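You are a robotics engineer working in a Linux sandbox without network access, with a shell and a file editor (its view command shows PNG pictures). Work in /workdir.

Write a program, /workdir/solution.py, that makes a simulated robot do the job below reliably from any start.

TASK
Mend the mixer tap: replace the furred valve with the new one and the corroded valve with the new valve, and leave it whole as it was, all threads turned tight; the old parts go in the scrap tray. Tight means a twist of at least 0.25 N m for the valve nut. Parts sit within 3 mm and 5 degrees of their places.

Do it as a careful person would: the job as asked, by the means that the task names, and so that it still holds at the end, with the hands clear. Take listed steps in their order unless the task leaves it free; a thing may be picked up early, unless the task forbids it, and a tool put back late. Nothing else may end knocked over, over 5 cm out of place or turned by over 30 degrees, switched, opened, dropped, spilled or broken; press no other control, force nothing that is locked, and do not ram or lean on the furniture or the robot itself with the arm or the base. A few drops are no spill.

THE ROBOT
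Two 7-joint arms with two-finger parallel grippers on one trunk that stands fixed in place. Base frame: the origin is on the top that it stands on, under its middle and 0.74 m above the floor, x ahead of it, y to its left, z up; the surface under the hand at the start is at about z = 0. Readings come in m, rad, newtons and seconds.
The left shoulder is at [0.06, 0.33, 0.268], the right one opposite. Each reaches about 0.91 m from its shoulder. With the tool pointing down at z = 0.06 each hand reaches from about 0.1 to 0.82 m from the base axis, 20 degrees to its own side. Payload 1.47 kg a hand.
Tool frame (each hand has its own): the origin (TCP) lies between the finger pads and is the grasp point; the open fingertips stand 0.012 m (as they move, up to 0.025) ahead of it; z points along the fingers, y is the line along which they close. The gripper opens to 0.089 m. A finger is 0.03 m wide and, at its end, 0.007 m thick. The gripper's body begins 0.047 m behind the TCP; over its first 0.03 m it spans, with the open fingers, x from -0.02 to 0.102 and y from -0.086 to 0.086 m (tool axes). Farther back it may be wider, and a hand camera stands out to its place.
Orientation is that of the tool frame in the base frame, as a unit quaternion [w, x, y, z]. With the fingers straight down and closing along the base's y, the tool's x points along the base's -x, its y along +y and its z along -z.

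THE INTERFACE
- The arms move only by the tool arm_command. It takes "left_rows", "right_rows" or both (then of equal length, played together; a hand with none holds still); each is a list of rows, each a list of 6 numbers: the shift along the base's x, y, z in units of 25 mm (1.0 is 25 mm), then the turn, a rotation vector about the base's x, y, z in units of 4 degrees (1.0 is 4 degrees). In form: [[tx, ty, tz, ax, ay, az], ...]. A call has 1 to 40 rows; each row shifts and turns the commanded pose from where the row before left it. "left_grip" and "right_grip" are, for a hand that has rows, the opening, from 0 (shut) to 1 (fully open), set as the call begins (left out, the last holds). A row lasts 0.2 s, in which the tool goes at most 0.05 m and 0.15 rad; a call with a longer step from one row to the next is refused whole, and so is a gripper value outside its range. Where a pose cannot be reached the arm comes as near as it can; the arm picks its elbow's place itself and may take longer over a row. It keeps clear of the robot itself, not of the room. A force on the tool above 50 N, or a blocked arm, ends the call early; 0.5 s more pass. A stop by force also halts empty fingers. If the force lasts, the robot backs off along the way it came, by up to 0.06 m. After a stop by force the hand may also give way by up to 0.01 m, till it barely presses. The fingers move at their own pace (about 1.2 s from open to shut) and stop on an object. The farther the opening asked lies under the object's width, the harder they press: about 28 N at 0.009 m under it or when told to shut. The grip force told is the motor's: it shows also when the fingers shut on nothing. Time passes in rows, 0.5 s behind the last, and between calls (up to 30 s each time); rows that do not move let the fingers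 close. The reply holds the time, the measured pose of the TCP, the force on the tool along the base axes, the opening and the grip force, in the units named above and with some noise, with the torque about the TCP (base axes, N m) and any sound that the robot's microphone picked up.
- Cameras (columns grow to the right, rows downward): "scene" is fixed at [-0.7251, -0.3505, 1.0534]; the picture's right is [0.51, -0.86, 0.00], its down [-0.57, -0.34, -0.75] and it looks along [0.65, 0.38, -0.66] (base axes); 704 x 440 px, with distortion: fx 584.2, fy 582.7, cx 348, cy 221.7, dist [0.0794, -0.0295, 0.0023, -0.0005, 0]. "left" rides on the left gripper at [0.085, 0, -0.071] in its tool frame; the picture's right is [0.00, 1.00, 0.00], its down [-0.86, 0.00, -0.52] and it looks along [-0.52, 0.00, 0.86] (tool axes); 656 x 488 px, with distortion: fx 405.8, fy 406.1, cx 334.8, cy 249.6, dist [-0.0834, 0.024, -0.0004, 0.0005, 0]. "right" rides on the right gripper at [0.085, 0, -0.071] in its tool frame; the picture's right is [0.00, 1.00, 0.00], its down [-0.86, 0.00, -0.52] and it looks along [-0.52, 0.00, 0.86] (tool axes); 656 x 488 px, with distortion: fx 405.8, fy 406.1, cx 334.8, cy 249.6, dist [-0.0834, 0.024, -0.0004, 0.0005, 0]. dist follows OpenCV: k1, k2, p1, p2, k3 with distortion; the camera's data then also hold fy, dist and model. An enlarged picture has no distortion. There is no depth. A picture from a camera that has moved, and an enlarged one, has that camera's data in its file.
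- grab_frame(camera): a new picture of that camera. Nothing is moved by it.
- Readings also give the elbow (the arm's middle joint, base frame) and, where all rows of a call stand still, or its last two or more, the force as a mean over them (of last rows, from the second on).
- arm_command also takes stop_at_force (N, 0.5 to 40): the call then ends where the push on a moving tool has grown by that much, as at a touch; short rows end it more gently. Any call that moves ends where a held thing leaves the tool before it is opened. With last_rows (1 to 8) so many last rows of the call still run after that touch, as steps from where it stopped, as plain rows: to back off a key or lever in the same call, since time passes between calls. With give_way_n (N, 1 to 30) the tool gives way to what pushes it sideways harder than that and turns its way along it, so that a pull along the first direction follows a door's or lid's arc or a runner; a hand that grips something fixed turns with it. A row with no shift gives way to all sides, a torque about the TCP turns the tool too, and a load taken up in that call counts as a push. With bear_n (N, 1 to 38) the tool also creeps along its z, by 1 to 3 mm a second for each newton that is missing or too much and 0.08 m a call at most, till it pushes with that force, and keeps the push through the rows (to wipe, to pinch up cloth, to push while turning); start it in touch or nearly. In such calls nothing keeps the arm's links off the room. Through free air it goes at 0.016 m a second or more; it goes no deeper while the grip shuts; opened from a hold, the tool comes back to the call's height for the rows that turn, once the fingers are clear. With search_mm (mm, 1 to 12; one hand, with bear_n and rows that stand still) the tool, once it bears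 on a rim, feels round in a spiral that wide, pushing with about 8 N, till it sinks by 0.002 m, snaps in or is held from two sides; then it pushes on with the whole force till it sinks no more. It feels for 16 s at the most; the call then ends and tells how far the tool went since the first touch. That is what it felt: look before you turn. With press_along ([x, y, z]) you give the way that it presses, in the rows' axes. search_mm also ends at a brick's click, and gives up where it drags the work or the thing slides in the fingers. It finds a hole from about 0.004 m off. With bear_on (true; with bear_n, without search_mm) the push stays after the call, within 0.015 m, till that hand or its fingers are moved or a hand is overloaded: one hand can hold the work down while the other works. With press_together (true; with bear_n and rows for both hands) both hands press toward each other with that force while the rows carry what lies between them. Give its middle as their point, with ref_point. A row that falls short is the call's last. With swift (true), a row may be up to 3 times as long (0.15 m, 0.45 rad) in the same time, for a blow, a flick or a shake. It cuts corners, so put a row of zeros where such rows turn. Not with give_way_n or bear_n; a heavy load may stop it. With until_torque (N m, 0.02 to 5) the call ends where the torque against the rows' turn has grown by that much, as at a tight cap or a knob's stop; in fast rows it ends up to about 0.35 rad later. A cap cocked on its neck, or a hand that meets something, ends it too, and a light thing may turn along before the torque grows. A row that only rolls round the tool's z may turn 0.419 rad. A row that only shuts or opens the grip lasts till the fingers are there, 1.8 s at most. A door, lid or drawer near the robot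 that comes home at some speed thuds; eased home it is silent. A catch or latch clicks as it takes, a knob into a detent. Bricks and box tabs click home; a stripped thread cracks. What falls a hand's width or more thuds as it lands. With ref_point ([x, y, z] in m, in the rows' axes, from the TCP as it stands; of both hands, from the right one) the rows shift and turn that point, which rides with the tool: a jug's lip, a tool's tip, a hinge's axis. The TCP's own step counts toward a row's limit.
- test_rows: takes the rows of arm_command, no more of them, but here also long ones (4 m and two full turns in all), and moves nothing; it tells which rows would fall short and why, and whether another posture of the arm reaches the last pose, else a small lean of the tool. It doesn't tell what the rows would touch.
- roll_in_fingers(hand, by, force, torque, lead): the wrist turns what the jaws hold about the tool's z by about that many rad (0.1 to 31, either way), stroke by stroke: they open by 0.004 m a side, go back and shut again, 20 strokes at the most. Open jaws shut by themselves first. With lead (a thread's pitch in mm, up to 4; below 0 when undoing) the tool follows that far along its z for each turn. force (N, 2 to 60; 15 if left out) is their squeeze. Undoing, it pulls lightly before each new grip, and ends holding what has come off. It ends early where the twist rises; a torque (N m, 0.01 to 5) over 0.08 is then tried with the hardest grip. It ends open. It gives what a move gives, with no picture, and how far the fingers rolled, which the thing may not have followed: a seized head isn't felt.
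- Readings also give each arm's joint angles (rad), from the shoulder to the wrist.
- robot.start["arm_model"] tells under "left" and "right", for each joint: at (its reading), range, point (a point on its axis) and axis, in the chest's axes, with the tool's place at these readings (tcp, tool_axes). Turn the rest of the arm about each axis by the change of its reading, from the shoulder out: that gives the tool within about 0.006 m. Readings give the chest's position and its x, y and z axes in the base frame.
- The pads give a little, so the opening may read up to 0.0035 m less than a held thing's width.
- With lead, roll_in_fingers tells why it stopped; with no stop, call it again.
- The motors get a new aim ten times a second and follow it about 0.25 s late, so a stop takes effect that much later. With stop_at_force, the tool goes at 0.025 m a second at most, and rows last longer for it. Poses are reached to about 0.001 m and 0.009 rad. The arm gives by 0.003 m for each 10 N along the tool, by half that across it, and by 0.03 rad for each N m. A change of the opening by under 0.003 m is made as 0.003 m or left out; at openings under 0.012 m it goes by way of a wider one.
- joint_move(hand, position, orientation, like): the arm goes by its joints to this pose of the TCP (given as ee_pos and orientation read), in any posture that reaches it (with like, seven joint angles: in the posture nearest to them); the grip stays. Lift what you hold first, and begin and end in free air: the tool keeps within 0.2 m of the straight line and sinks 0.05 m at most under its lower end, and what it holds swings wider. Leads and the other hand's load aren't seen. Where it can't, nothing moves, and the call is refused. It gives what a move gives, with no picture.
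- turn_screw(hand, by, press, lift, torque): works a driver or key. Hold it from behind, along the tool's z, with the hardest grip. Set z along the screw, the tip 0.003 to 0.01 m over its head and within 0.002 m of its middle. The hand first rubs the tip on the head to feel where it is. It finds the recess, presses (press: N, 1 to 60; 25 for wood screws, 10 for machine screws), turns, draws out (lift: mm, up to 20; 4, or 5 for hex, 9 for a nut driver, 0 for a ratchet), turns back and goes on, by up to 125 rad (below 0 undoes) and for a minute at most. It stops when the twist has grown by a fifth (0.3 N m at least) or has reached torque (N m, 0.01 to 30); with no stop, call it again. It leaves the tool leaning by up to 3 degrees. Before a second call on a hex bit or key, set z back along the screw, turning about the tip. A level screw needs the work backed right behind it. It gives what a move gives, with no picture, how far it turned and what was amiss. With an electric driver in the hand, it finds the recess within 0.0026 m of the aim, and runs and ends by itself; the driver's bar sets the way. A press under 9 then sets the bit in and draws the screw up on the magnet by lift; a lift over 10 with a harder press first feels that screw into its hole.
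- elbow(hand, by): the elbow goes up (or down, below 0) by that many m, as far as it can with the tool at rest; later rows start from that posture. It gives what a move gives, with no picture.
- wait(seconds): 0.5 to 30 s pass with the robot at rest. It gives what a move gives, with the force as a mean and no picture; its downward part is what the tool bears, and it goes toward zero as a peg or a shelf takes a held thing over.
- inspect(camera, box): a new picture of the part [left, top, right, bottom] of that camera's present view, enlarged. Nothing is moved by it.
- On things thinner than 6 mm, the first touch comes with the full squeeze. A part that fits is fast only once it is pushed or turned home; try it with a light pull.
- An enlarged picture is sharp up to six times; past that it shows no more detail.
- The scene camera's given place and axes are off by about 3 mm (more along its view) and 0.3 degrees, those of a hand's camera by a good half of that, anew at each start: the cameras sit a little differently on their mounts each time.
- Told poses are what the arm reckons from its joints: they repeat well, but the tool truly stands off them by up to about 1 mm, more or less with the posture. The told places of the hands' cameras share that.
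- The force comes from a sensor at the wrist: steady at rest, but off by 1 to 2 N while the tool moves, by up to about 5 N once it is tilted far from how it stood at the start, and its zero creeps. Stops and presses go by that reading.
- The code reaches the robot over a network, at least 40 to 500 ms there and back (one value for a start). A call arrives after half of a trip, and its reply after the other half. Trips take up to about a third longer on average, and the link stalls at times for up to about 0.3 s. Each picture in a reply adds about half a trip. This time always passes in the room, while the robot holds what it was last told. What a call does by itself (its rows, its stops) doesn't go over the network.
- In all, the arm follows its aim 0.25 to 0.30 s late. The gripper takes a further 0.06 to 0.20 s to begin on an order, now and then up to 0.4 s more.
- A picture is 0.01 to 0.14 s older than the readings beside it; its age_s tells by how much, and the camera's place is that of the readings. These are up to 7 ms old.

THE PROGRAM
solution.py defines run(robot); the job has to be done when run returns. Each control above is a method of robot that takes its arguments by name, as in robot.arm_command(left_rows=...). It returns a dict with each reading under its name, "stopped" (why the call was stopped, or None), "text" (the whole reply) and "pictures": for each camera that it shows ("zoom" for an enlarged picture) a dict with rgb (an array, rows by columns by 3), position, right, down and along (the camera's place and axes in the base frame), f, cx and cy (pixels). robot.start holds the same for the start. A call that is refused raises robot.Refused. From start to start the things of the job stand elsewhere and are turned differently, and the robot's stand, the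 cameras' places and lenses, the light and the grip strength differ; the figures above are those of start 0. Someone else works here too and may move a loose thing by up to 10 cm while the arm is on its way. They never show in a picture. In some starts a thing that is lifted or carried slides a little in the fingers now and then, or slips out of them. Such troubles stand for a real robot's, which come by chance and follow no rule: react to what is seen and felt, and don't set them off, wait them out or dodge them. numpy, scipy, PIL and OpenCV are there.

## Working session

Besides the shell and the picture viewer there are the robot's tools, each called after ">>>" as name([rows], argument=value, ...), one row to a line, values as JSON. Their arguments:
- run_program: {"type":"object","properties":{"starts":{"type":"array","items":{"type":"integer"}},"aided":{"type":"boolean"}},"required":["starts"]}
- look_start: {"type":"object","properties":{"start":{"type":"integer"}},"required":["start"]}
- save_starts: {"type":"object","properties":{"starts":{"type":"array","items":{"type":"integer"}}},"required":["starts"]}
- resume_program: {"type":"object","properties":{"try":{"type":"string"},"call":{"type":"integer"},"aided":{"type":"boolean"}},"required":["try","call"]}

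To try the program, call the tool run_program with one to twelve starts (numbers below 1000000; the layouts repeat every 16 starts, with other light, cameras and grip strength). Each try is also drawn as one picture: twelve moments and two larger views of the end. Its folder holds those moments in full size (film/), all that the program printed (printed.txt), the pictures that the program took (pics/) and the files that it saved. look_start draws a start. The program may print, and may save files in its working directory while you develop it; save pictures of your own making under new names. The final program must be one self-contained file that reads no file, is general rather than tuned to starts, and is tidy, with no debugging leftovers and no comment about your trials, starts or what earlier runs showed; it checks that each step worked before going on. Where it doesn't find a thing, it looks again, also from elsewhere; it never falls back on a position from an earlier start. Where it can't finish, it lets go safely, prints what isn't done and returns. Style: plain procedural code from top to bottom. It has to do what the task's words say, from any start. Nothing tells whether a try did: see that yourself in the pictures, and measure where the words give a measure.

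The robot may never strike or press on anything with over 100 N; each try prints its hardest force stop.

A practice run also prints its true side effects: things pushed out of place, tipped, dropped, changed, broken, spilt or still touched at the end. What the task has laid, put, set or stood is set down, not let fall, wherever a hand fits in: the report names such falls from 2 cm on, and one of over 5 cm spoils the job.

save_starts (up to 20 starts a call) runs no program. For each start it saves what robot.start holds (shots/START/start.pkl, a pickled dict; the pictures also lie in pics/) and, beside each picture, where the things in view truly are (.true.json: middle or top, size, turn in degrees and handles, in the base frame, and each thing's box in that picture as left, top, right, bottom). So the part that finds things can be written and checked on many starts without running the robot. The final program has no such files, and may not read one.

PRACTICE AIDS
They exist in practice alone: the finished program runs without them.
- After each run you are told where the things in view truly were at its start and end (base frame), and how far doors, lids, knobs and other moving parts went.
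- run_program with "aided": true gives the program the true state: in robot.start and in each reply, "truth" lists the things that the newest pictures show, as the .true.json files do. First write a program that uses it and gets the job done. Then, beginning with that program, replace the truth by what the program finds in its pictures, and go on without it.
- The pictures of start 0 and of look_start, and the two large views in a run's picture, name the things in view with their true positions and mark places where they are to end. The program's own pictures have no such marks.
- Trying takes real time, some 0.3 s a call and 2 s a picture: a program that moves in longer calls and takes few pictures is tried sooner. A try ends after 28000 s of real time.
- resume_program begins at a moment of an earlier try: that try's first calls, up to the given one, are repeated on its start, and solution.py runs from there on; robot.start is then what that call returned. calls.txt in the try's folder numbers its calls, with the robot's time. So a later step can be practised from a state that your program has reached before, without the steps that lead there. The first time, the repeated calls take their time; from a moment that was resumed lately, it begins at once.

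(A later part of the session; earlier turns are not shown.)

```bash
cd /workdir; mkdir -p dev; python3 -c "
import json,pickle
for s in range(16):
    d=pickle.load(open(f'shots/{s}/start.pkl','rb'))
    t=json.load(open(f'shots/{s}/pics/000_scene.true.json'))['things']
    o=[]
    for x in t:
        if x['name'] in('tap shroud','scrap tray'):continue
        p=x.get('centre',x.get('top'))
        o.append('%s(%.3f,%.3f,%d)'%({'new valve':'NV','hot tap head':'HOT','cold tap head':'COLD','tap scrap':'TRAY','valve block':'BLK','mixer tap leaflet':'LEAF'}.get(x['name'],x['name']),p[0],p[1],x['yaw']))
    print(s,' '.join(o))
"
python3 -c "
from PIL import Image
for k in range(2):
    W=Image.new('RGB',(704*2,440*4))
    for i in range(8):
        import pickle
        d=pickle.load(open(f'/workdir/shots/{k*8+i}/start.pkl','rb'))
        W.paste(Image.fromarray(d['pictures']['scene']['rgb']),((i%2)*704,(i//2)*440))
    W.save(f'/workdir/dev/scenes{k}.png')
"
```

```text
0 NV(0.258,0.363,-178) HOT(0.155,0.190,-90) COLD(0.155,0.010,-90) TRAY(0.058,-0.142,-56) LEAF(0.439,-0.085,-104) BLK(0.155,0.380,-90)
1 NV(0.210,0.177,-136) NV(0.270,-0.134,-26) HOT(0.205,-0.110,-90) COLD(0.205,-0.290,-90) TRAY(0.272,-0.543,-95) BLK(0.205,0.080,-90)
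2 NV(0.460,-0.163,24) NV(0.123,0.024,-13) HOT(0.410,-0.095,0) COLD(0.590,-0.095,0) TRAY(0.835,-0.122,37) BLK(0.220,-0.095,0)
3 NV(0.479,0.264,-43) NV(0.181,0.001,-31) HOT(0.255,0.040,-90) COLD(0.255,-0.140,-90) TRAY(0.312,-0.349,-73) BLK(0.255,0.230,-90)
4 NV(0.372,0.209,41) NV(0.150,0.153,-176) HOT(0.255,0.140,-90) COLD(0.255,-0.040,-90) TRAY(0.228,-0.240,-121) BLK(0.255,0.330,-90) LEAF(0.565,-0.228,-93)
5 NV(0.140,-0.198,170) NV(0.492,-0.224,19) HOT(0.410,-0.095,0) COLD(0.590,-0.095,0) TRAY(0.843,-0.049,-12) BLK(0.220,-0.095,0)
6 NV(0.353,-0.184,111) NV(0.438,-0.172,-144) HOT(0.410,-0.095,0) COLD(0.590,-0.095,0) TRAY(0.742,-0.216,15)
7 NV(0.024,0.218,-25) HOT(0.205,-0.010,-90) COLD(0.205,-0.190,-90) TRAY(0.198,-0.394,-111) LEAF(0.452,-0.417,-80)
8 NV(0.394,0.155,125) NV(0.362,0.041,29) HOT(0.255,-0.010,-90) COLD(0.255,-0.190,-90) TRAY(0.285,-0.394,-82) BLK(0.255,0.180,-90) LEAF(0.534,-0.325,-103)
9 NV(0.093,0.231,-122) NV(0.123,0.119,74) HOT(0.255,0.140,-90) COLD(0.255,-0.040,-90) TRAY(0.132,-0.177,-81) LEAF(0.563,-0.177,-105) BLK(0.255,0.330,-90)
10 NV(0.188,0.548,-4) NV(0.319,0.332,-114) HOT(0.255,0.340,-90) COLD(0.255,0.160,-90) TRAY(0.154,-0.053,-126) BLK(0.255,0.530,-90) LEAF(0.524,-0.109,-78)
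11 NV(0.383,0.115,-102) NV(0.138,0.027,-93) HOT(0.255,-0.010,-90) COLD(0.255,-0.190,-90) TRAY(0.229,-0.377,-74) LEAF(0.571,-0.347,-78) BLK(0.255,0.180,-90)
12 NV(0.117,0.006,-113) NV(0.130,0.190,-138) HOT(0.255,0.090,-90) COLD(0.255,-0.090,-90) TRAY(0.223,-0.298,-99) LEAF(0.549,-0.311,-93) BLK(0.255,0.280,-90)
13 NV(0.287,0.278,-124) NV(0.340,0.135,-66) HOT(0.255,0.040,-90) COLD(0.255,-0.140,-90) LEAF(0.622,-0.288,-78) BLK(0.247,0.272,-96)
14 NV(0.276,0.345,49) NV(0.345,0.360,4) HOT(0.255,0.190,-90) COLD(0.255,0.010,-90) TRAY(0.279,-0.183,-85) LEAF(0.569,-0.153,-81)
15 NV(0.389,0.373,-77) NV(0.371,0.014,-151) HOT(0.255,0.040,-90) COLD(0.255,-0.140,-90) TRAY(0.267,-0.338,-57) LEAF(0.525,-0.381,-108) BLK(0.255,0.230,-90)
```

View /workdir/dev/scenes0.png

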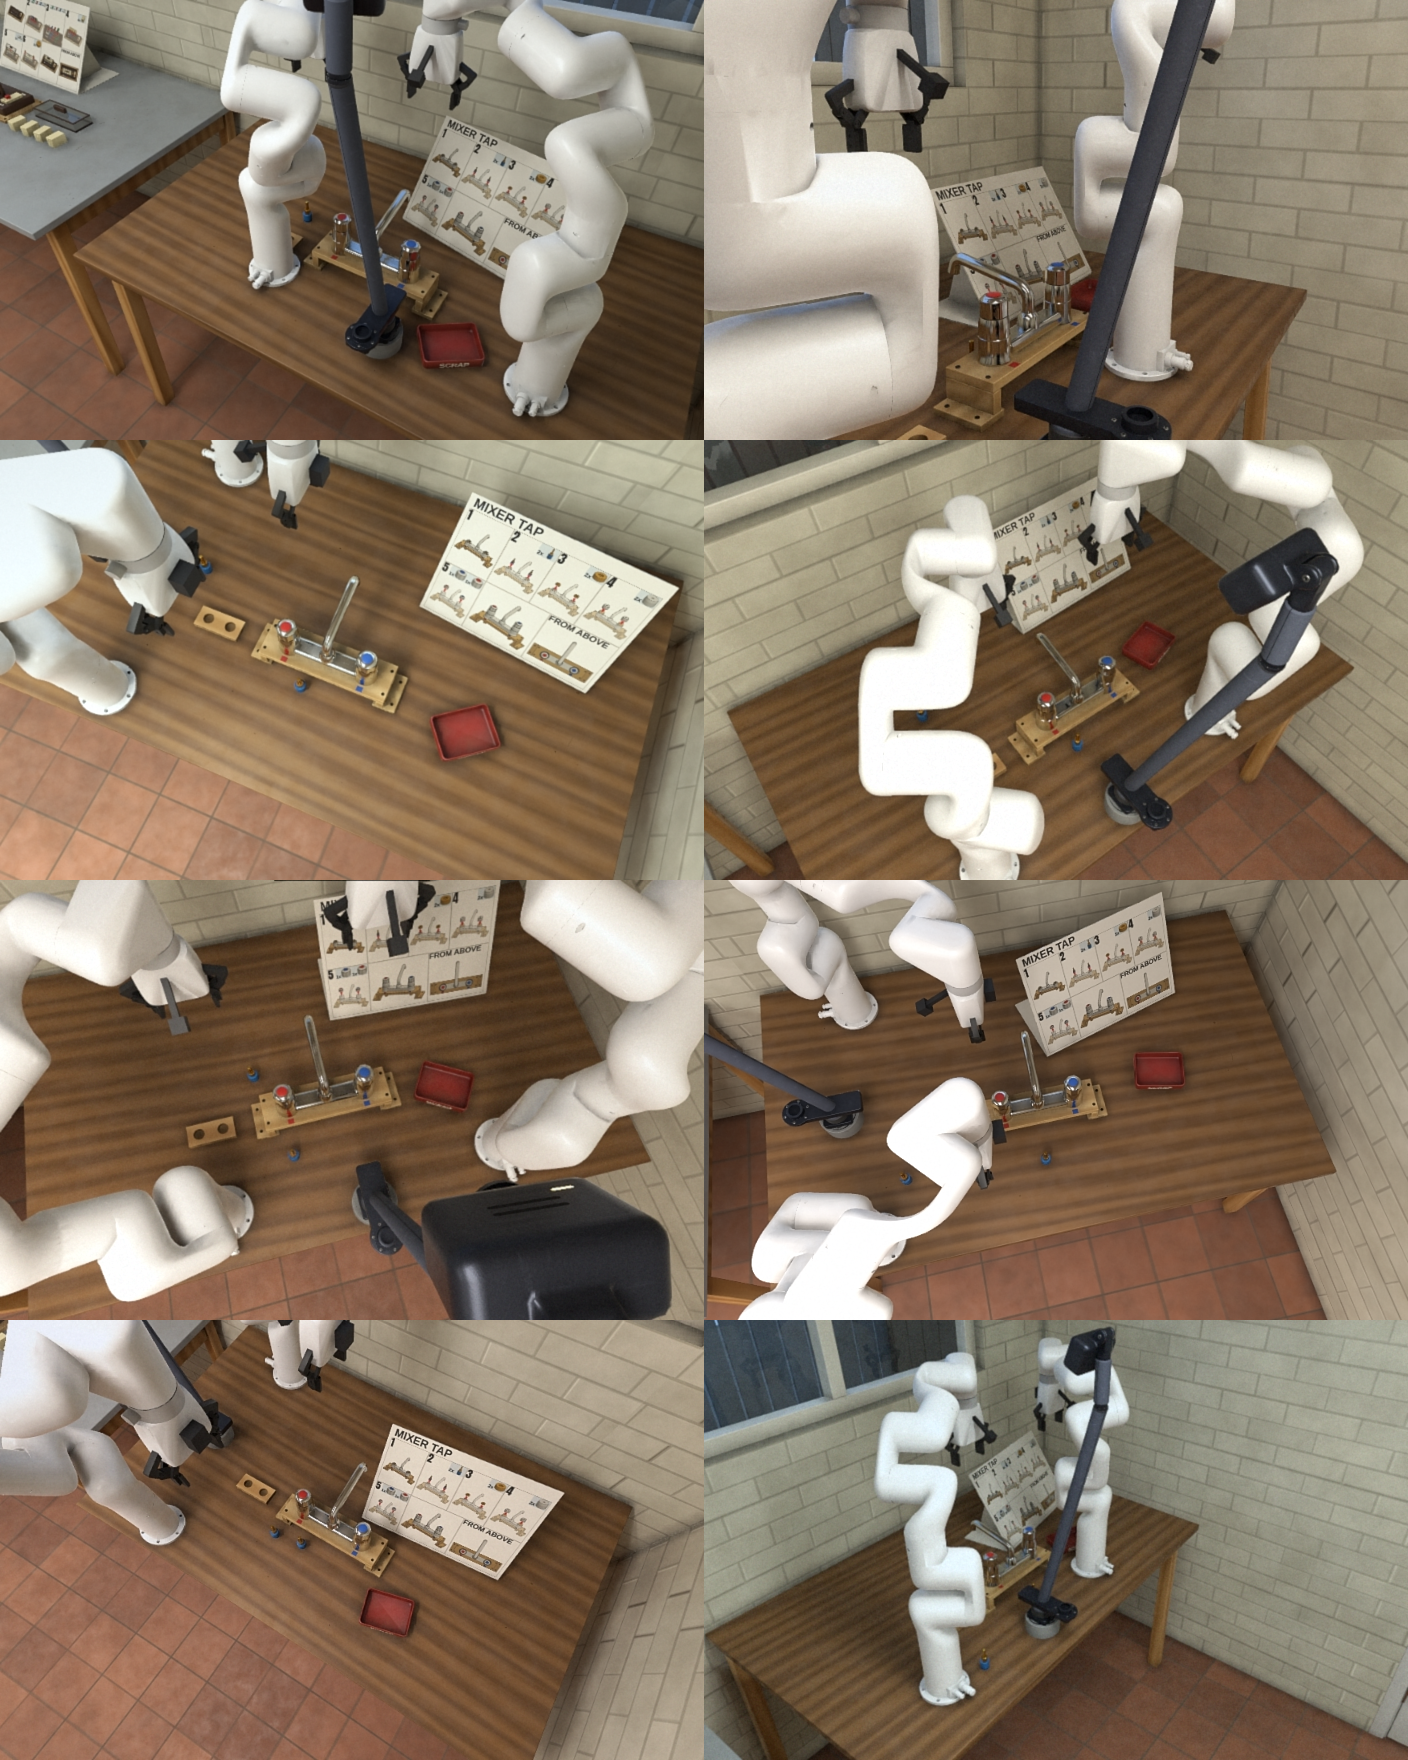

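View /workdir/dev/scenes1.png

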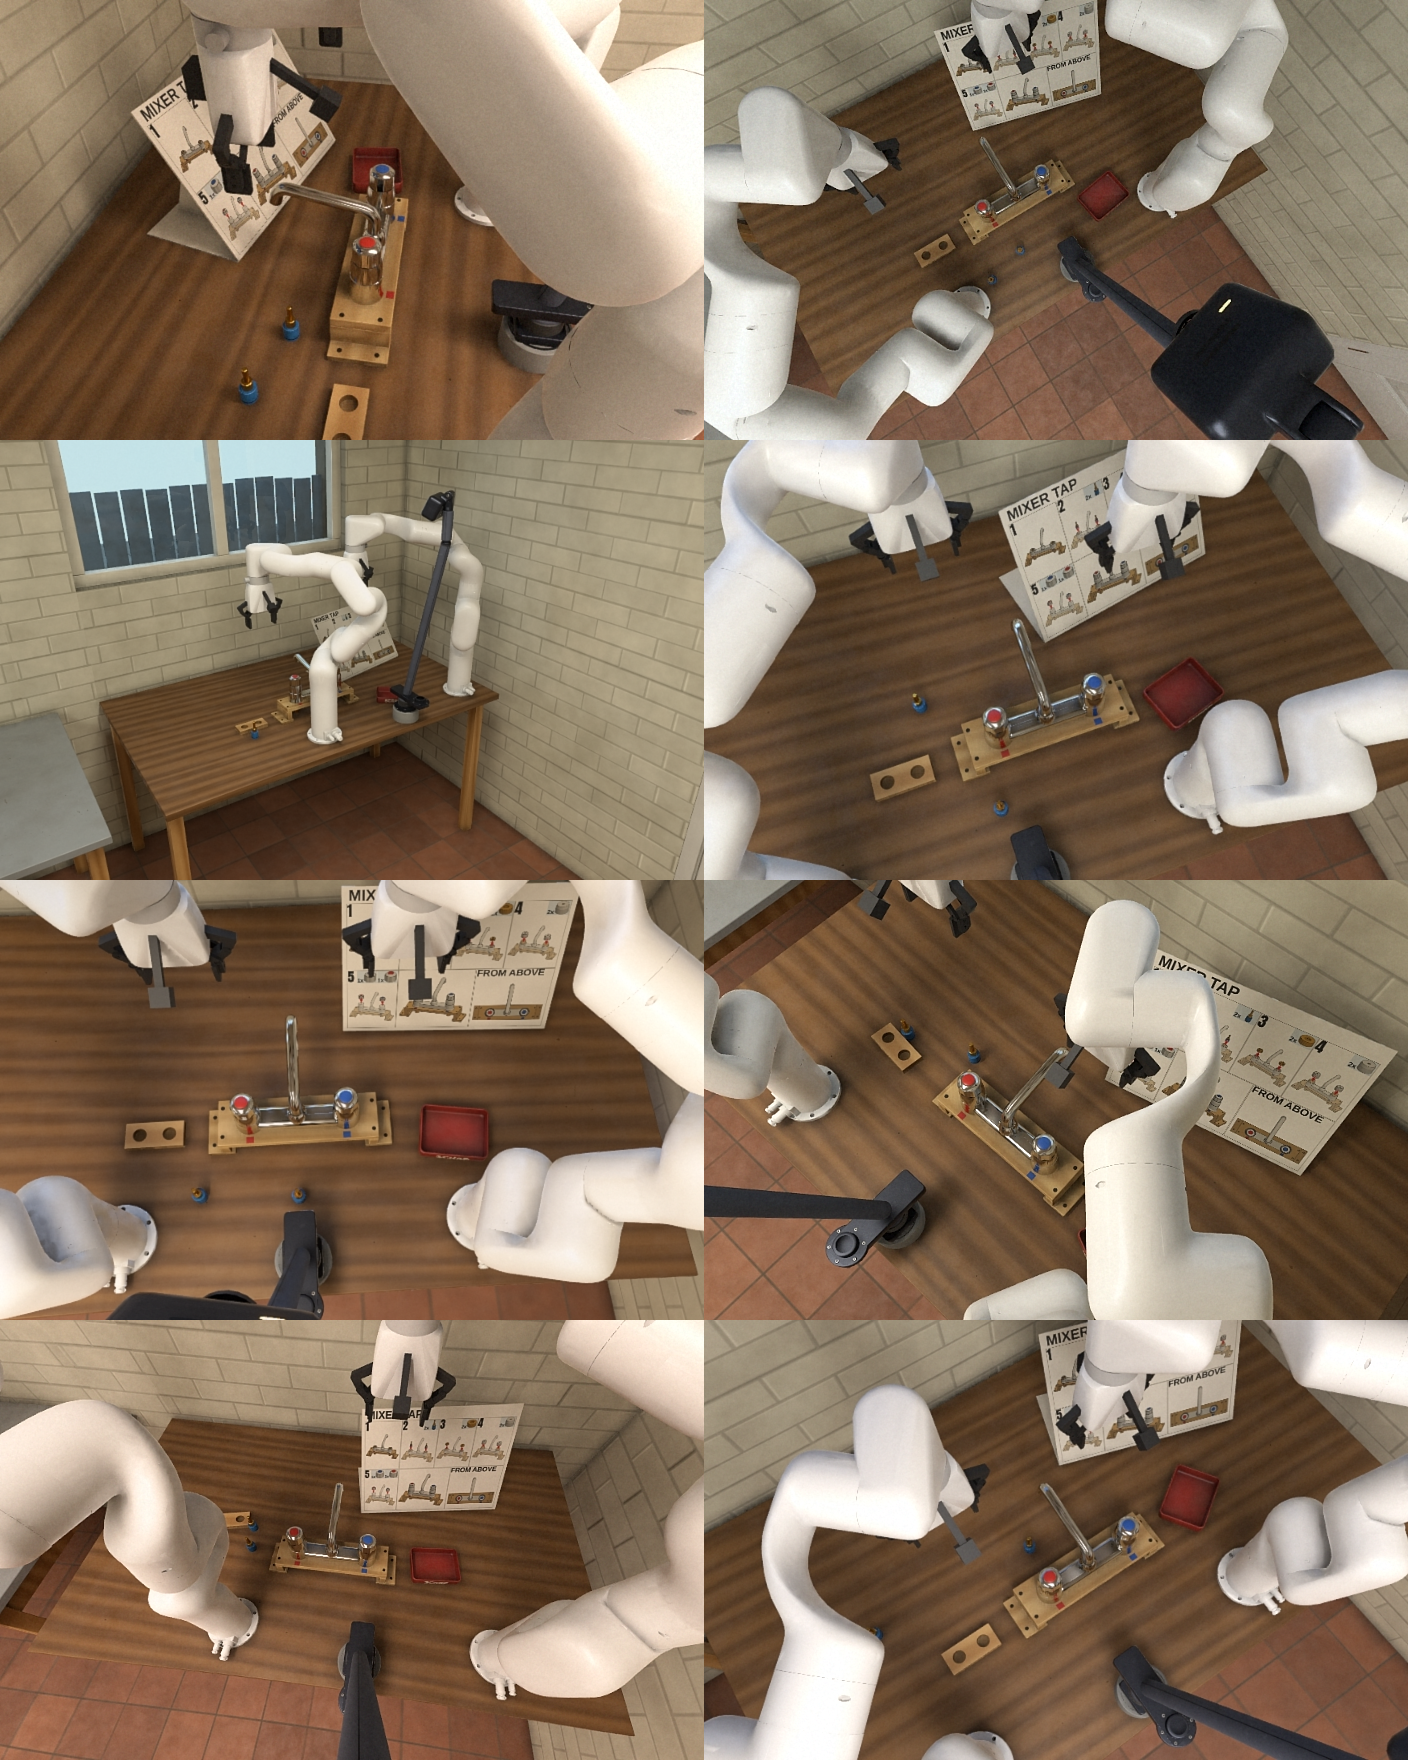

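```bash
cd /workdir; cat > dev/lib.py <<'EOF'
import numpy as np, cv2, json
from scipy.spatial.transform import Rotation as Rot
from PIL import Image
S = {}
def note(r):
    S['r'] = r
    return r
def pose(h):
    r = S['r']; q = r[h + '_orientation']
    return np.array(r[h + '_ee_pos']), Rot.from_quat([q[1], q[2], q[3], q[0]])
def down(yaw_deg, pitch_deg=0):
    # yaw 0: tool x along -x (camera on the robot's side); pitch>0 tilts so that camera looks more downward
    return Rot.from_euler('z', yaw_deg, degrees=True) * Rot.from_euler('y', 180 + pitch_deg, degrees=True)
def rows_to(h, p, R, step=0.04, astep=0.12):
    p0, R0 = pose(h)
    d = np.array(p) - p0; a = (R * R0.inv()).as_rotvec()
    n = max(1, int(np.ceil(max(np.linalg.norm(d) / step, np.linalg.norm(a) / astep))))
    return [list(d / n / 0.025) + list(np.degrees(a) / n / 4)] * n
def go(h, p, R=None, grip=None, step=0.04, **kw):
    if R is None: R = pose(h)[1]
    rows = rows_to(h, p, R, step)
    while rows:
        a = {h + '_rows': rows[:40]}; rows = rows[40:]
        if grip is not None: a[h + '_grip'] = grip
        r = note(S['robot'].arm_command(**a, **kw))
        if r['stopped']: break
    show(h, 'go')
    return r
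def grip(h, w):
    r = note(S['robot'].arm_command(**{h + '_rows': [[0] * 6], h + '_grip': min(1, w / 0.089)}))
    show(h, 'grip')
    return r
def show(h, tag=''):
    r = S['r']
    print(tag, h, 't', r['t'], 'p', r[h + '_ee_pos'], 'F', r[h + '_force'], 'T', r[h + '_wrist_torque'], 'op', r[h + '_opening'], 'gf', r[h + '_grasp_force'], 'j', r[h + '_joint angles'], 'stop', r['stopped'], extra(r))
def extra(r):
    return ' | '.join(l for l in r['text'].split('\n') if not l.startswith(('left_', 'right_', 't:', 'chest')))
def save(name, pic):
    Image.fromarray(pic['rgb']).save(name + '.png')
    json.dump({k: (v.tolist() if hasattr(v, 'tolist') else v) for k, v in pic.items() if k != 'rgb'}, open(name + '.json', 'w'))
EOF
cat > dev/e1.py <<'EOF'
def run(robot):
    S['robot'] = robot; note(robot.start)
    r = robot.inspect(camera='scene', box=[330, 0, 600, 160]); print(r.keys(), r['pictures'].keys(), r['text'])
    save('leaf', r['pictures']['zoom'])
    r = robot.inspect(camera='scene', box=[100, 180, 400, 340]); save('tap', r['pictures']['zoom'])
    r = go('right', [0.36, -0.30, 0.33], down(0, -10)); print(r['text'], r['pictures'].keys())
    r = robot.grab_frame(camera='right'); save('leaf2', r['pictures']['right']); print(r['text'], r.keys())
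    r = robot.inspect(camera='right', box=[60, 0, 600, 400]); save('leaf3', r['pictures']['zoom'])
    r = go('left', [0.255, 0.09, 0.24], down(0))
    r = robot.grab_frame(camera='left'); save('hot', r['pictures']['left'])
    r = robot.inspect(camera='left', box=[234, 100, 434, 300]); save('hot2', r['pictures']['zoom'])
    print(r.get('truth'))
EOF
cat dev/lib.py dev/e1.py > solution.py
```

```text
(no output)
```

>>> run_program(starts=[12], aided=true)

```text
start 12: the program ran to its end; ended at 5 s after 8 calls; force stops 0; side effects: none; picture: runs/002_start12/film.png
truly, at the start (base frame, m): new valve middle [0.117, 0.006, 0.033], turned -113.0 degrees; tap shroud middle [0.255, 0.09, 0.117], turned -90.0 degrees; new valve middle [0.13, 0.19, 0.033], turned -138.0 degrees; tap shroud middle [0.255, -0.09, 0.117], turned -90.0 degrees; hot tap head middle [0.255, 0.09, 0.15], turned -90.0 degrees; cold tap head middle [0.255, -0.09, 0.15], turned -90.0 degrees; tap scrap top [0.223, -0.298, 0.004], turned -99.0 degrees; mixer tap leaflet middle [0.549, -0.311, 0.133], turned -93.0 degrees; valve block middle [0.255, 0.28, 0.008], turned -90.0 degrees
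truly, at the end (base frame, m): new valve middle [0.117, 0.006, 0.033], turned -113.0 degrees; tap shroud middle [0.255, 0.09, 0.117], turned -90.0 degrees; new valve middle [0.13, 0.19, 0.033], turned -138.0 degrees; tap shroud middle [0.255, -0.09, 0.117], turned -90.0 degrees; hot tap head middle [0.255, 0.09, 0.15], turned -90.0 degrees; cold tap head middle [0.255, -0.09, 0.15], turned -90.0 degrees; tap scrap top [0.223, -0.298, 0.004], turned -99.0 degrees; valve block middle [0.255, 0.28, 0.008], turned -90.0 degrees; mixer tap leaflet middle [0.549, -0.311, 0.133], turned -93.0 degrees; scrap tray middle [0.223, -0.298, 0.014], turned -99.0 degrees
ut the tool's z of: [6.283, -1.396]
t: 2.1
left_ee_pos: [0.3693, 0.13, 0.3997]
left_orientation: [0.0, 0.0, 1.0, 0.0]
left_force: [-0.2, 0.1, 0.0]
left_wrist_torque: [-0.02, -0.03, 0.0]
left_opening: 0.0889
left_grasp_force: 0.0
left_joint angles: [1.101, -0.379, -0.401, 1.888, -0.145, 1.606, -2.423]
left_elbow: [0.0501, 0.3961, 0.558]
right_ee_pos: [0.359, -0.3001, 0.3294]
right_orientation: [0.089, -0.001, 0.996, 0.001]
right_force: [-0.2, 0.1, 0.2]
right_wrist_torque: [-0.01, -0.02, 0.0]
right_opening: 0.0889
right_grasp_force: 0.1
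right_joint angles: [1.012, -0.967, -0.541, 2.398, -0.545, 1.487, -2.485]
right_elbow: [-0.0311, -0.527, 0.4718]
right joints allow a turn about the tool's z of: [6.283, -1.396]
chest position: [-0.0001, -0.0, 0.268]
chest axes: [[1.0, 0.0, 0.0], [0.0, 1.0, 0.0], [0.0, 0.0, 1.0]] dict_keys([])
taken dict_keys(['stopped', 'text', 'taken', 'truth', 'pictures'])
go left t 4.7 p [0.2544, 0.0903, 0.2398] F [-0.1, 0.2, 0.1] T [-0.02, -0.01, 0.0] op 0.0889 gf 0.0 j [1.127, -0.583, -0.202, 2.522, -0.12, 1.194, -2.14] stop None left joints allow a turn about the tool's z of: [2.094, -6.109]
[{'name': 'new valve', 'centre': [0.117, 0.006, 0.033], 'size': [0.024, 0.024, 0.066], 'yaw': -113.0, 'tilt': 0, 'foot_top_z': [0.0, 0.066]}, {'name': 'tap shroud', 'centre': [0.255, 0.09, 0.117], 'size': [0.047, 0.047, 0.03], 'yaw': -90.0, 'tilt': 0, 'foot_top_z': [0.102, 0.133]}, {'name': 'new valve', 'centre': [0.13, 0.19, 0.033], 'size': [0.024, 0.024, 0.066], 'yaw': -138.0, 'tilt': 0, 'foot_top_z': [0.0, 0.066]}, {'name': 'tap shroud', 'centre': [0.255, -0.09, 0.117], 'size': [0.047, 0.047, 0.03], 'yaw': -90.0, 'tilt': 0, 'foot_top_z': [0.102, 0.133]}, {'name': 'hot tap head', 'centre': [0.255, 0.09, 0.15], 'size': [0.042, 0.042, 0.033], 'yaw': -90.0, 'tilt': 0, 'foot_top_z': [0.134, 0.166]}, {'name': 'cold tap head', 'centre': [0.255, -0.09, 0.15], 'size': [0.042, 0.042, 0.033], 'yaw': -90.0, 'tilt': 0, 'foot_top_z': [0.134, 0.166]}, {'name': 'tap scrap', 'top': [0.223, -0.298, 0.004], 'size': [0.124, 0.094], 'yaw': -99.0}, {'name': 'valve block', 'centre': [0.255, 0.28, 0.008], 'size': [0.11, 0.05, 0.016], 'yaw': -90.0, 'tilt': 0, 'foot_top_z': [0.0, 0.016]}, {'name': 'mixer tap leaflet', 'centre': [0.549, -0.311, 0.133], 'size': [0.42, 0.193, 0.265], 'yaw': -93.0, 'tilt': 0, 'foot_top_z':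 [0.0, 0.265]}, {'name': 'scrap tray', 'centre': [0.223, -0.298, 0.014], 'size': [0.13, 0.1, 0.028], 'yaw': -99.0, 'tilt': 0, 'foot_top_z': [0.0, 0.028]}]
```

```bash
cd /workdir; ls -R runs/002_start12 | head -50; cat runs/002_start12/calls.txt; head -30 runs/002_start12/printed.txt | cut -c1-300; cat runs/002_start12/leaf3.json
```

```text
runs/002_start12:
calls.txt
film
film.png
hot.json
hot.png
hot2.json
hot2.png
leaf.json
leaf.png
leaf2.json
leaf2.png
leaf3.json
leaf3.png
pics
printed.txt
solution.py
tap.json
tap.png

runs/002_start12/film:
00_0s.png
01_0s.png
02_0s.png
03_5s.png
04_5s.png
05_5s.png
06_5s.png
07_5s.png
08_5s.png
09_5s.png
10_5s.png
11_5s.png

runs/002_start12/pics:
000_left.json
000_left.png
000_right.json
000_right.png
000_scene.json
000_scene.png
001_zoom.json
001_zoom.png
002_zoom.json
002_zoom.png
004_right.json
004_right.png
005_zoom.json
005_zoom.png
007_left.json
1 0.1 s inspect
2 0.5 s inspect
3 2.1 s arm_command
4 2.2 s grab_frame
5 2.6 s inspect
6 4.7 s arm_command
7 4.8 s grab_frame
8 5.1 s inspect
dict_keys(['stopped', 'text', '2.64 times; it has an f, cx and cy of its own', 'truth', 'pictures']) dict_keys(['zoom']) 2.64 times; it has an f, cx and cy of its own
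go right t 2.1 p [0.359, -0.3001, 0.3294] F [-0.2, 0.1, 0.2] T [-0.01, -0.02, 0.0] op 0.0889 gf 0.1 j [1.012, -0.967, -0.541, 2.398, -0.545, 1.487, -2.485] stop None right joints allow a turn about the tool's z of: [6.283, -1.396]
t: 2.1
left_ee_pos: [0.3693, 0.13, 0.3997]
left_orientation: [0.0, 0.0, 1.0, 0.0]
left_force: [-0.2, 0.1, 0.0]
left_wrist_torque: [-0.02, -0.03, 0.0]
left_opening: 0.0889
left_grasp_force: 0.0
left_joint angles: [1.101, -0.379, -0.401, 1.888, -0.145, 1.606, -2.423]
left_elbow: [0.0501, 0.3961, 0.558]
right_ee_pos: [0.359, -0.3001, 0.3294]
right_orientation: [0.089, -0.001, 0.996, 0.001]
right_force: [-0.2, 0.1, 0.2]
right_wrist_torque: [-0.01, -0.02, 0.0]
right_opening: 0.0889
right_grasp_force: 0.1
right_joint angles: [1.012, -0.967, -0.541, 2.398, -0.545, 1.487, -2.485]
right_elbow: [-0.0311, -0.527, 0.4718]
right joints allow a turn about the tool's z of: [6.283, -1.396]
chest position: [-0.0001, -0.0, 0.268]
chest axes: [[1.0, 0.0, 0.0], [0.0, 1.0, 0.0], [0.0, 0.0, 1.0]] dict_keys([])
taken dict_keys(['stopped', 'text', 'taken', 'truth', 'pictures'])
go left t 4.7 p [0.2544, 0.0903, 0.2398] F [-0.1, 0.2, 0.1] T [-0.02, -0.01, 0.0] op 0.0889 gf 0.0 j [1.127, -0.583, -0.202, 2.522, -0.12, 1.194, -2.14] stop None left joints allow a turn about the tool's z of: [2.094, -6.109]
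[{'name': 'new valve', 'centre': [0.117, 0.006, 0.033], 'size': [0.024, 0.024, 0.066], 'yaw': -113.0, 'tilt': 0, 'foot_top_z': [0.0, 0.066]}, {'name': 'tap shroud', 'centre': [0.255, 0.09, 0.117], 'size': [0.047, 0.047, 0.03], 'yaw': -90.0, 'tilt': 0, 'foot_top_z': [0.102, 0.133]}, {'name': 'new val
{"position": [0.2634, -0.2991, 0.3844], "right": [0.0, 1.0, -0.0004], "down": [0.751, 0.0002, 0.6603], "along": [0.6603, -0.0004, -0.751], "f": 465.5, "cx": 334.5, "cy": 305.6, "age_s": 0.029}
```

View /workdir/runs/002_start12/leaf.png

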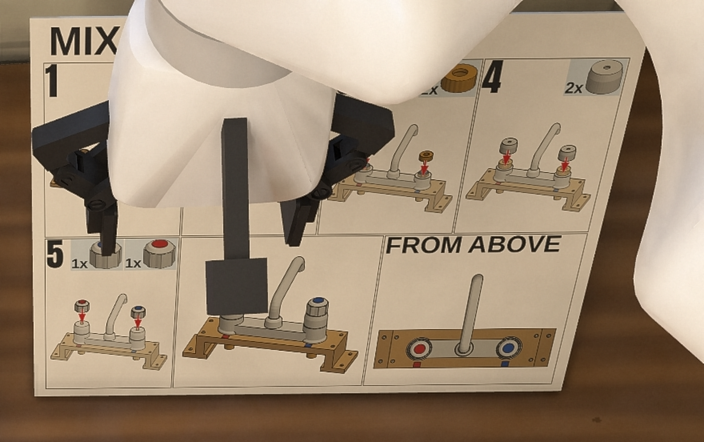

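View /workdir/runs/002_start12/leaf3.png

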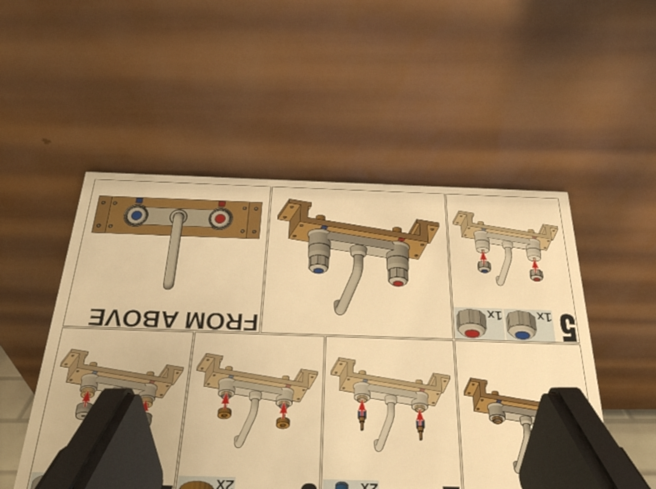

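View /workdir/runs/002_start12/tap.png

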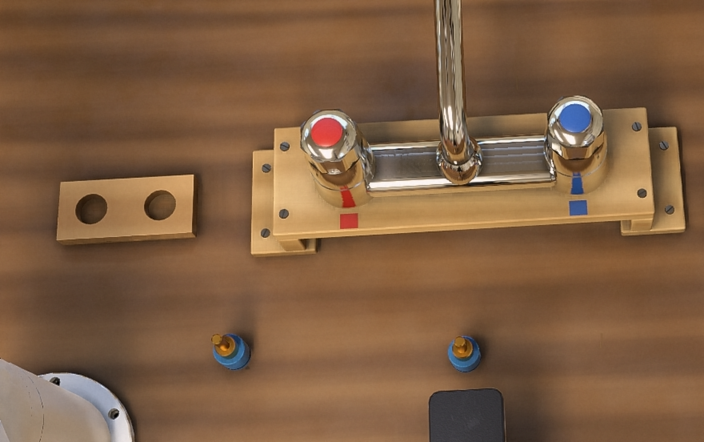

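View /workdir/runs/002_start12/hot.png

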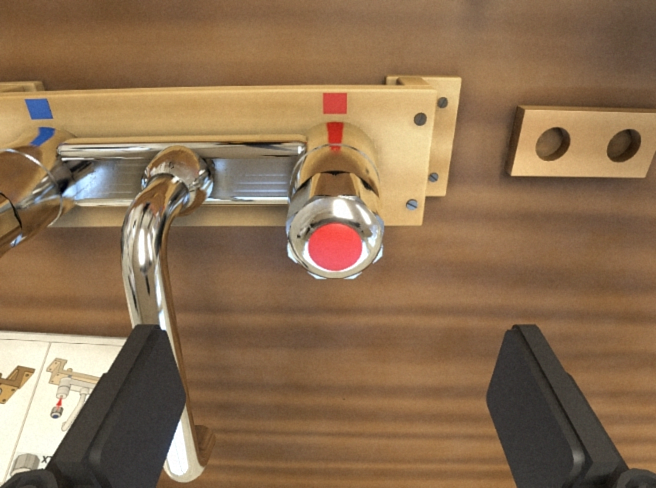

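```bash
cd /workdir; cat >> dev/lib.py <<'EOF'
def pic(cam, name):
    r = S['robot'].grab_frame(camera=cam); p = r['pictures'][cam]; save(name, p); S['truth'] = r.get('truth'); S['pic_' + cam] = p
    return p
def proj(p, X):
    d = np.array(X) - p['position']; z = d @ p['along']
    return np.array([p['cx'] + p['f'] * (d @ p['right']) / z, p['cy'] + p['f'] * (d @ p['down']) / z]), z
def zoom(cam, name, X, half):
    p = S.get('pic_' + cam) if cam != 'scene' else S['robot'].start['pictures'].get('scene') or S.get('pic_scene')
    if cam != 'scene' or p is None: p = S['robot'].grab_frame(camera=cam)['pictures'][cam]; S['pic_' + cam] = p
    (u, v), z = proj(p, X); H, W = p['rgb'].shape[:2]
    a = half * p['f'] / z; b = a * H / W
    r = S['robot'].inspect(camera=cam, box=[int(max(0, u - a)), int(max(0, v - b)), int(min(W, u + a)), int(min(H, v + b))])
    save(name, r['pictures']['zoom']); S['truth'] = r.get('truth')
    return r['pictures']['zoom']
def truth(*names):
    for t in S.get('truth') or []:
        if not names or any(n in t['name'] for n in names): print('   TRUTH', {k: v for k, v in t.items() if k != 'box'})
EOF
cat > dev/e2.py <<'EOF'
def run(robot):
    S['robot'] = robot; note(robot.start); note(robot.wait(seconds=0.5))
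    go('right', [0.30, -0.30, 0.33], down(0, -35))
    pic('right', 'leaf0')
    zoom('right', 'leafA', [0.58, -0.26, 0.21], 0.09)
    zoom('right', 'leafB', [0.58, -0.42, 0.21], 0.09)
    zoom('right', 'leafC', [0.58, -0.15, 0.21], 0.09)
    go('right', [0.25, -0.40, 0.40], down(0))
    go('left', [0.255, 0.09, 0.19], down(0))
    zoom('left', 'head', [0.255, 0.09, 0.15], 0.05)
    go('left', [0.255, 0.09, 0.157], down(0))
    grip('left', 0.0)
    zoom('left', 'head2', [0.255, 0.09, 0.15], 0.05)
    for i in range(8):
        go('left', [0.255, 0.09, 0.157 + 0.003 * (i + 1)], down(0))
    go('left', [0.255, 0.09, 0.24], down(0))
    zoom('left', 'head3', [0.255, 0.09, 0.15], 0.05)
    zoom('scene', 'head4', [0.255, 0.09, 0.15], 0.1)
    truth()
EOF
cat dev/lib.py dev/e2.py > solution.py
cat > dev/mont.py <<'EOF'
import sys
from PIL import Image
out, cols, sc = sys.argv[1], int(sys.argv[2]), float(sys.argv[3])
ims = [Image.open(f).convert('RGB') for f in sys.argv[4:]]
w = int(max(i.width for i in ims) * sc); h = int(max(i.height for i in ims) * sc)
W = Image.new('RGB', (w * cols, h * ((len(ims) + cols - 1) // cols)))
for k, i in enumerate(ims):
    W.paste(i.resize((int(i.width * sc), int(i.height * sc)), Image.LANCZOS), ((k % cols) * w, (k // cols) * h))
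W.save(out)
EOF
```

```text
(no output)
```

>>> resume_program(try="002_start12", call=8, aided=true)

```text
start 12: the program ran to its end; ended at 26 s after 30 calls; force stops 0; side effects: tap head hot is still touched; picture: runs/003_start12/film.png
truly, at the start (base frame, m): new valve middle [0.117, 0.006, 0.033], turned -113.0 degrees; tap shroud middle [0.255, 0.09, 0.117], turned -90.0 degrees; new valve middle [0.13, 0.19, 0.033], turned -138.0 degrees; tap shroud middle [0.255, -0.09, 0.117], turned -90.0 degrees; hot tap head middle [0.255, 0.09, 0.15], turned -90.0 degrees; cold tap head middle [0.255, -0.09, 0.15], turned -90.0 degrees; tap scrap top [0.223, -0.298, 0.004], turned -99.0 degrees; mixer tap leaflet middle [0.549, -0.311, 0.133], turned -93.0 degrees; valve block middle [0.255, 0.28, 0.008], turned -90.0 degrees
truly, at the end (base frame, m): new valve middle [0.117, 0.006, 0.033], turned -113.0 degrees; tap shroud middle [0.255, 0.09, 0.117], turned -90.0 degrees; new valve middle [0.13, 0.19, 0.033], turned -138.0 degrees; tap shroud middle [0.255, -0.09, 0.117], turned -90.0 degrees; hot tap head middle [0.255, 0.091, 0.231], turned -90.0 degrees; cold tap head middle [0.255, -0.09, 0.15], turned -90.0 degrees; furred valve middle [0.255, 0.09, 0.121], turned -90.0 degrees; tap scrap top [0.223, -0.298, 0.004], turned -99.0 degrees; valve block middle [0.255, 0.28, 0.008], turned -90.0 degrees; scrap tray middle [0.223, -0.298, 0.014], turned -99.0 degrees; mixer tap leaflet middle [0.549, -0.311, 0.133], turned -93.0 degrees
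544, 0.0905, 0.1754] F [0.7, 0.1, -0.5] T [-0.04, 0.05, -0.01] op 0.0426 gf 27.6 j [1.119, -0.513, -0.222, 2.667, -0.129, 0.981, -2.145] stop None left joints allow a turn about the tool's z of: [1.745, -6.109]
go left t 22.8 p [0.2553, 0.0896, 0.1782] F [0.0, 0.1, -0.6] T [-0.02, 0.0, 0.0] op 0.0426 gf 27.3 j [1.119, -0.511, -0.222, 2.656, -0.127, 0.99, -2.145] stop None left joints allow a turn about the tool's z of: [1.745, -6.109]
go left t 23.7 p [0.2553, 0.0894, 0.1814] F [0.3, 0.1, -0.5] T [-0.02, 0.05, -0.01] op 0.0426 gf 26.9 j [1.119, -0.517, -0.22, 2.651, -0.127, 1.0, -2.145] stop None left joints allow a turn about the tool's z of: [1.745, -6.109]
go left t 24.7 p [0.2546, 0.0909, 0.2398] F [0.0, -0.1, -0.6] T [0.01, 0.0, 0.0] op 0.0426 gf 27.2 j [1.117, -0.585, -0.192, 2.525, -0.119, 1.194, -2.142] stop None left joints allow a turn about the tool's z of: [2.094, -6.109]
   TRUTH {'name': 'new valve', 'centre': [0.117, 0.006, 0.033], 'size': [0.024, 0.024, 0.066], 'yaw': -113.0, 'tilt': 0, 'foot_top_z': [0.0, 0.066]}
   TRUTH {'name': 'tap shroud', 'centre': [0.255, 0.09, 0.117], 'size': [0.047, 0.047, 0.03], 'yaw': -90.0, 'tilt': 0, 'foot_top_z': [0.102, 0.133]}
   TRUTH {'name': 'new valve', 'centre': [0.13, 0.19, 0.033], 'size': [0.024, 0.024, 0.066], 'yaw': -138.0, 'tilt': 0, 'foot_top_z': [0.0, 0.066]}
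   TRUTH {'name': 'tap shroud', 'centre': [0.255, -0.09, 0.117], 'size': [0.047, 0.047, 0.03], 'yaw': -90.0, 'tilt': 0, 'foot_top_z': [0.102, 0.133]}
   TRUTH {'name': 'hot tap head', 'centre': [0.255, 0.091, 0.231], 'size': [0.042, 0.042, 0.033], 'yaw': -90.0, 'tilt': 0, 'foot_top_z': [0.215, 0.248]}
   TRUTH {'name': 'cold tap head', 'centre': [0.255, -0.09, 0.15], 'size': [0.042, 0.042, 0.033], 'yaw': -90.0, 'tilt': 0, 'foot_top_z': [0.134, 0.166]}
   TRUTH {'name': 'furred valve', 'centre': [0.255, 0.09, 0.121], 'size': [0.024, 0.024, 0.066], 'yaw': -90.0, 'tilt': 0, 'foot_top_z': [0.088, 0.154]}
   TRUTH {'name': 'tap scrap', 'top': [0.223, -0.298, 0.004], 'size': [0.124, 0.094], 'yaw': -99.0}
   TRUTH {'name': 'valve block', 'centre': [0.255, 0.28, 0.008], 'size': [0.11, 0.05, 0.016], 'yaw': -90.0, 'tilt': 0, 'foot_top_z': [0.0, 0.016]}
   TRUTH {'name': 'scrap tray', 'centre': [0.223, -0.298, 0.014], 'size': [0.13, 0.1, 0.028], 'yaw': -99.0, 'tilt': 0, 'foot_top_z': [0.0, 0.028]}
   TRUTH {'name': 'mixer tap leaflet', 'centre': [0.549, -0.311, 0.133], 'size': [0.42, 0.193, 0.265], 'yaw': -93.0, 'tilt': 0, 'foot_top_z': [0.0, 0.265]}
```

```bash
cd /workdir/runs/003_start12; grep -v TRUTH printed.txt | cut -c1-130 | head -20; python3 ../../dev/mont.py ../../dev/m.png 2 1 leafA.png leafB.png head.png head2.png head3.png head4.png
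```

```text
go right t 7.7 p [0.3007, -0.2998, 0.3303] F [0.0, -0.2, 0.0] T [0.02, 0.0, 0.02] op 0.0889 gf 0.1 j [0.876, -1.508, -0.237, 2.798
go right t 11.4 p [0.2498, -0.3999, 0.4003] F [0.0, 0.4, -0.1] T [-0.04, -0.01, 0.0] op 0.0889 gf 0.0 j [0.892, -1.148, -0.443, 2.
go left t 12.5 p [0.2551, 0.0895, 0.1891] F [0.0, 0.1, -0.1] T [-0.02, 0.0, 0.0] op 0.0889 gf 0.1 j [1.122, -0.527, -0.22, 2.632, 
go left t 13.8 p [0.2547, 0.0909, 0.1579] F [-0.1, 0.1, 0.0] T [-0.02, -0.01, 0.0] op 0.0889 gf 0.0 j [1.121, -0.48, -0.23, 2.695,
grip left t 16.2 p [0.2549, 0.0902, 0.1582] F [0.2, 0.1, 0.2] T [-0.02, 0.02, 0.0] op 0.0426 gf 27.5 j [1.121, -0.48, -0.23, 2.695
go left t 17.7 p [0.2549, 0.0903, 0.1582] F [1.8, -2.4, -5.2] T [-0.04, -0.04, 0.0] op 0.0426 gf 27.8 j [1.121, -0.48, -0.23, 2.69
go left t 18.5 p [0.2548, 0.0903, 0.1582] F [4.7, -6.1, -14.4] T [-0.13, -0.11, -0.01] op 0.0426 gf 27.3 j [1.121, -0.48, -0.23, 2
go left t 19.4 p [0.2553, 0.0894, 0.1717] F [-1.3, 2.0, -0.2] T [0.02, 0.06, 0.0] op 0.0426 gf 26.9 j [1.121, -0.499, -0.225, 2.66
go left t 20.2 p [0.2553, 0.0896, 0.1696] F [-0.5, 0.7, -0.2] T [-0.02, 0.0, 0.0] op 0.0426 gf 26.9 j [1.119, -0.497, -0.225, 2.67
go left t 21.1 p [0.2553, 0.0903, 0.1711] F [-0.3, -0.2, -0.9] T [0.0, 0.02, 0.0] op 0.0426 gf 27.5 j [1.119, -0.504, -0.225, 2.67
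go left t 21.9 p [0.2544, 0.0905, 0.1754] F [0.7, 0.1, -0.5] T [-0.04, 0.05, -0.01] op 0.0426 gf 27.6 j [1.119, -0.513, -0.222, 2.
go left t 22.8 p [0.2553, 0.0896, 0.1782] F [0.0, 0.1, -0.6] T [-0.02, 0.0, 0.0] op 0.0426 gf 27.3 j [1.119, -0.511, -0.222, 2.656
go left t 23.7 p [0.2553, 0.0894, 0.1814] F [0.3, 0.1, -0.5] T [-0.02, 0.05, -0.01] op 0.0426 gf 26.9 j [1.119, -0.517, -0.22, 2.6
go left t 24.7 p [0.2546, 0.0909, 0.2398] F [0.0, -0.1, -0.6] T [0.01, 0.0, 0.0] op 0.0426 gf 27.2 j [1.117, -0.585, -0.192, 2.525
```

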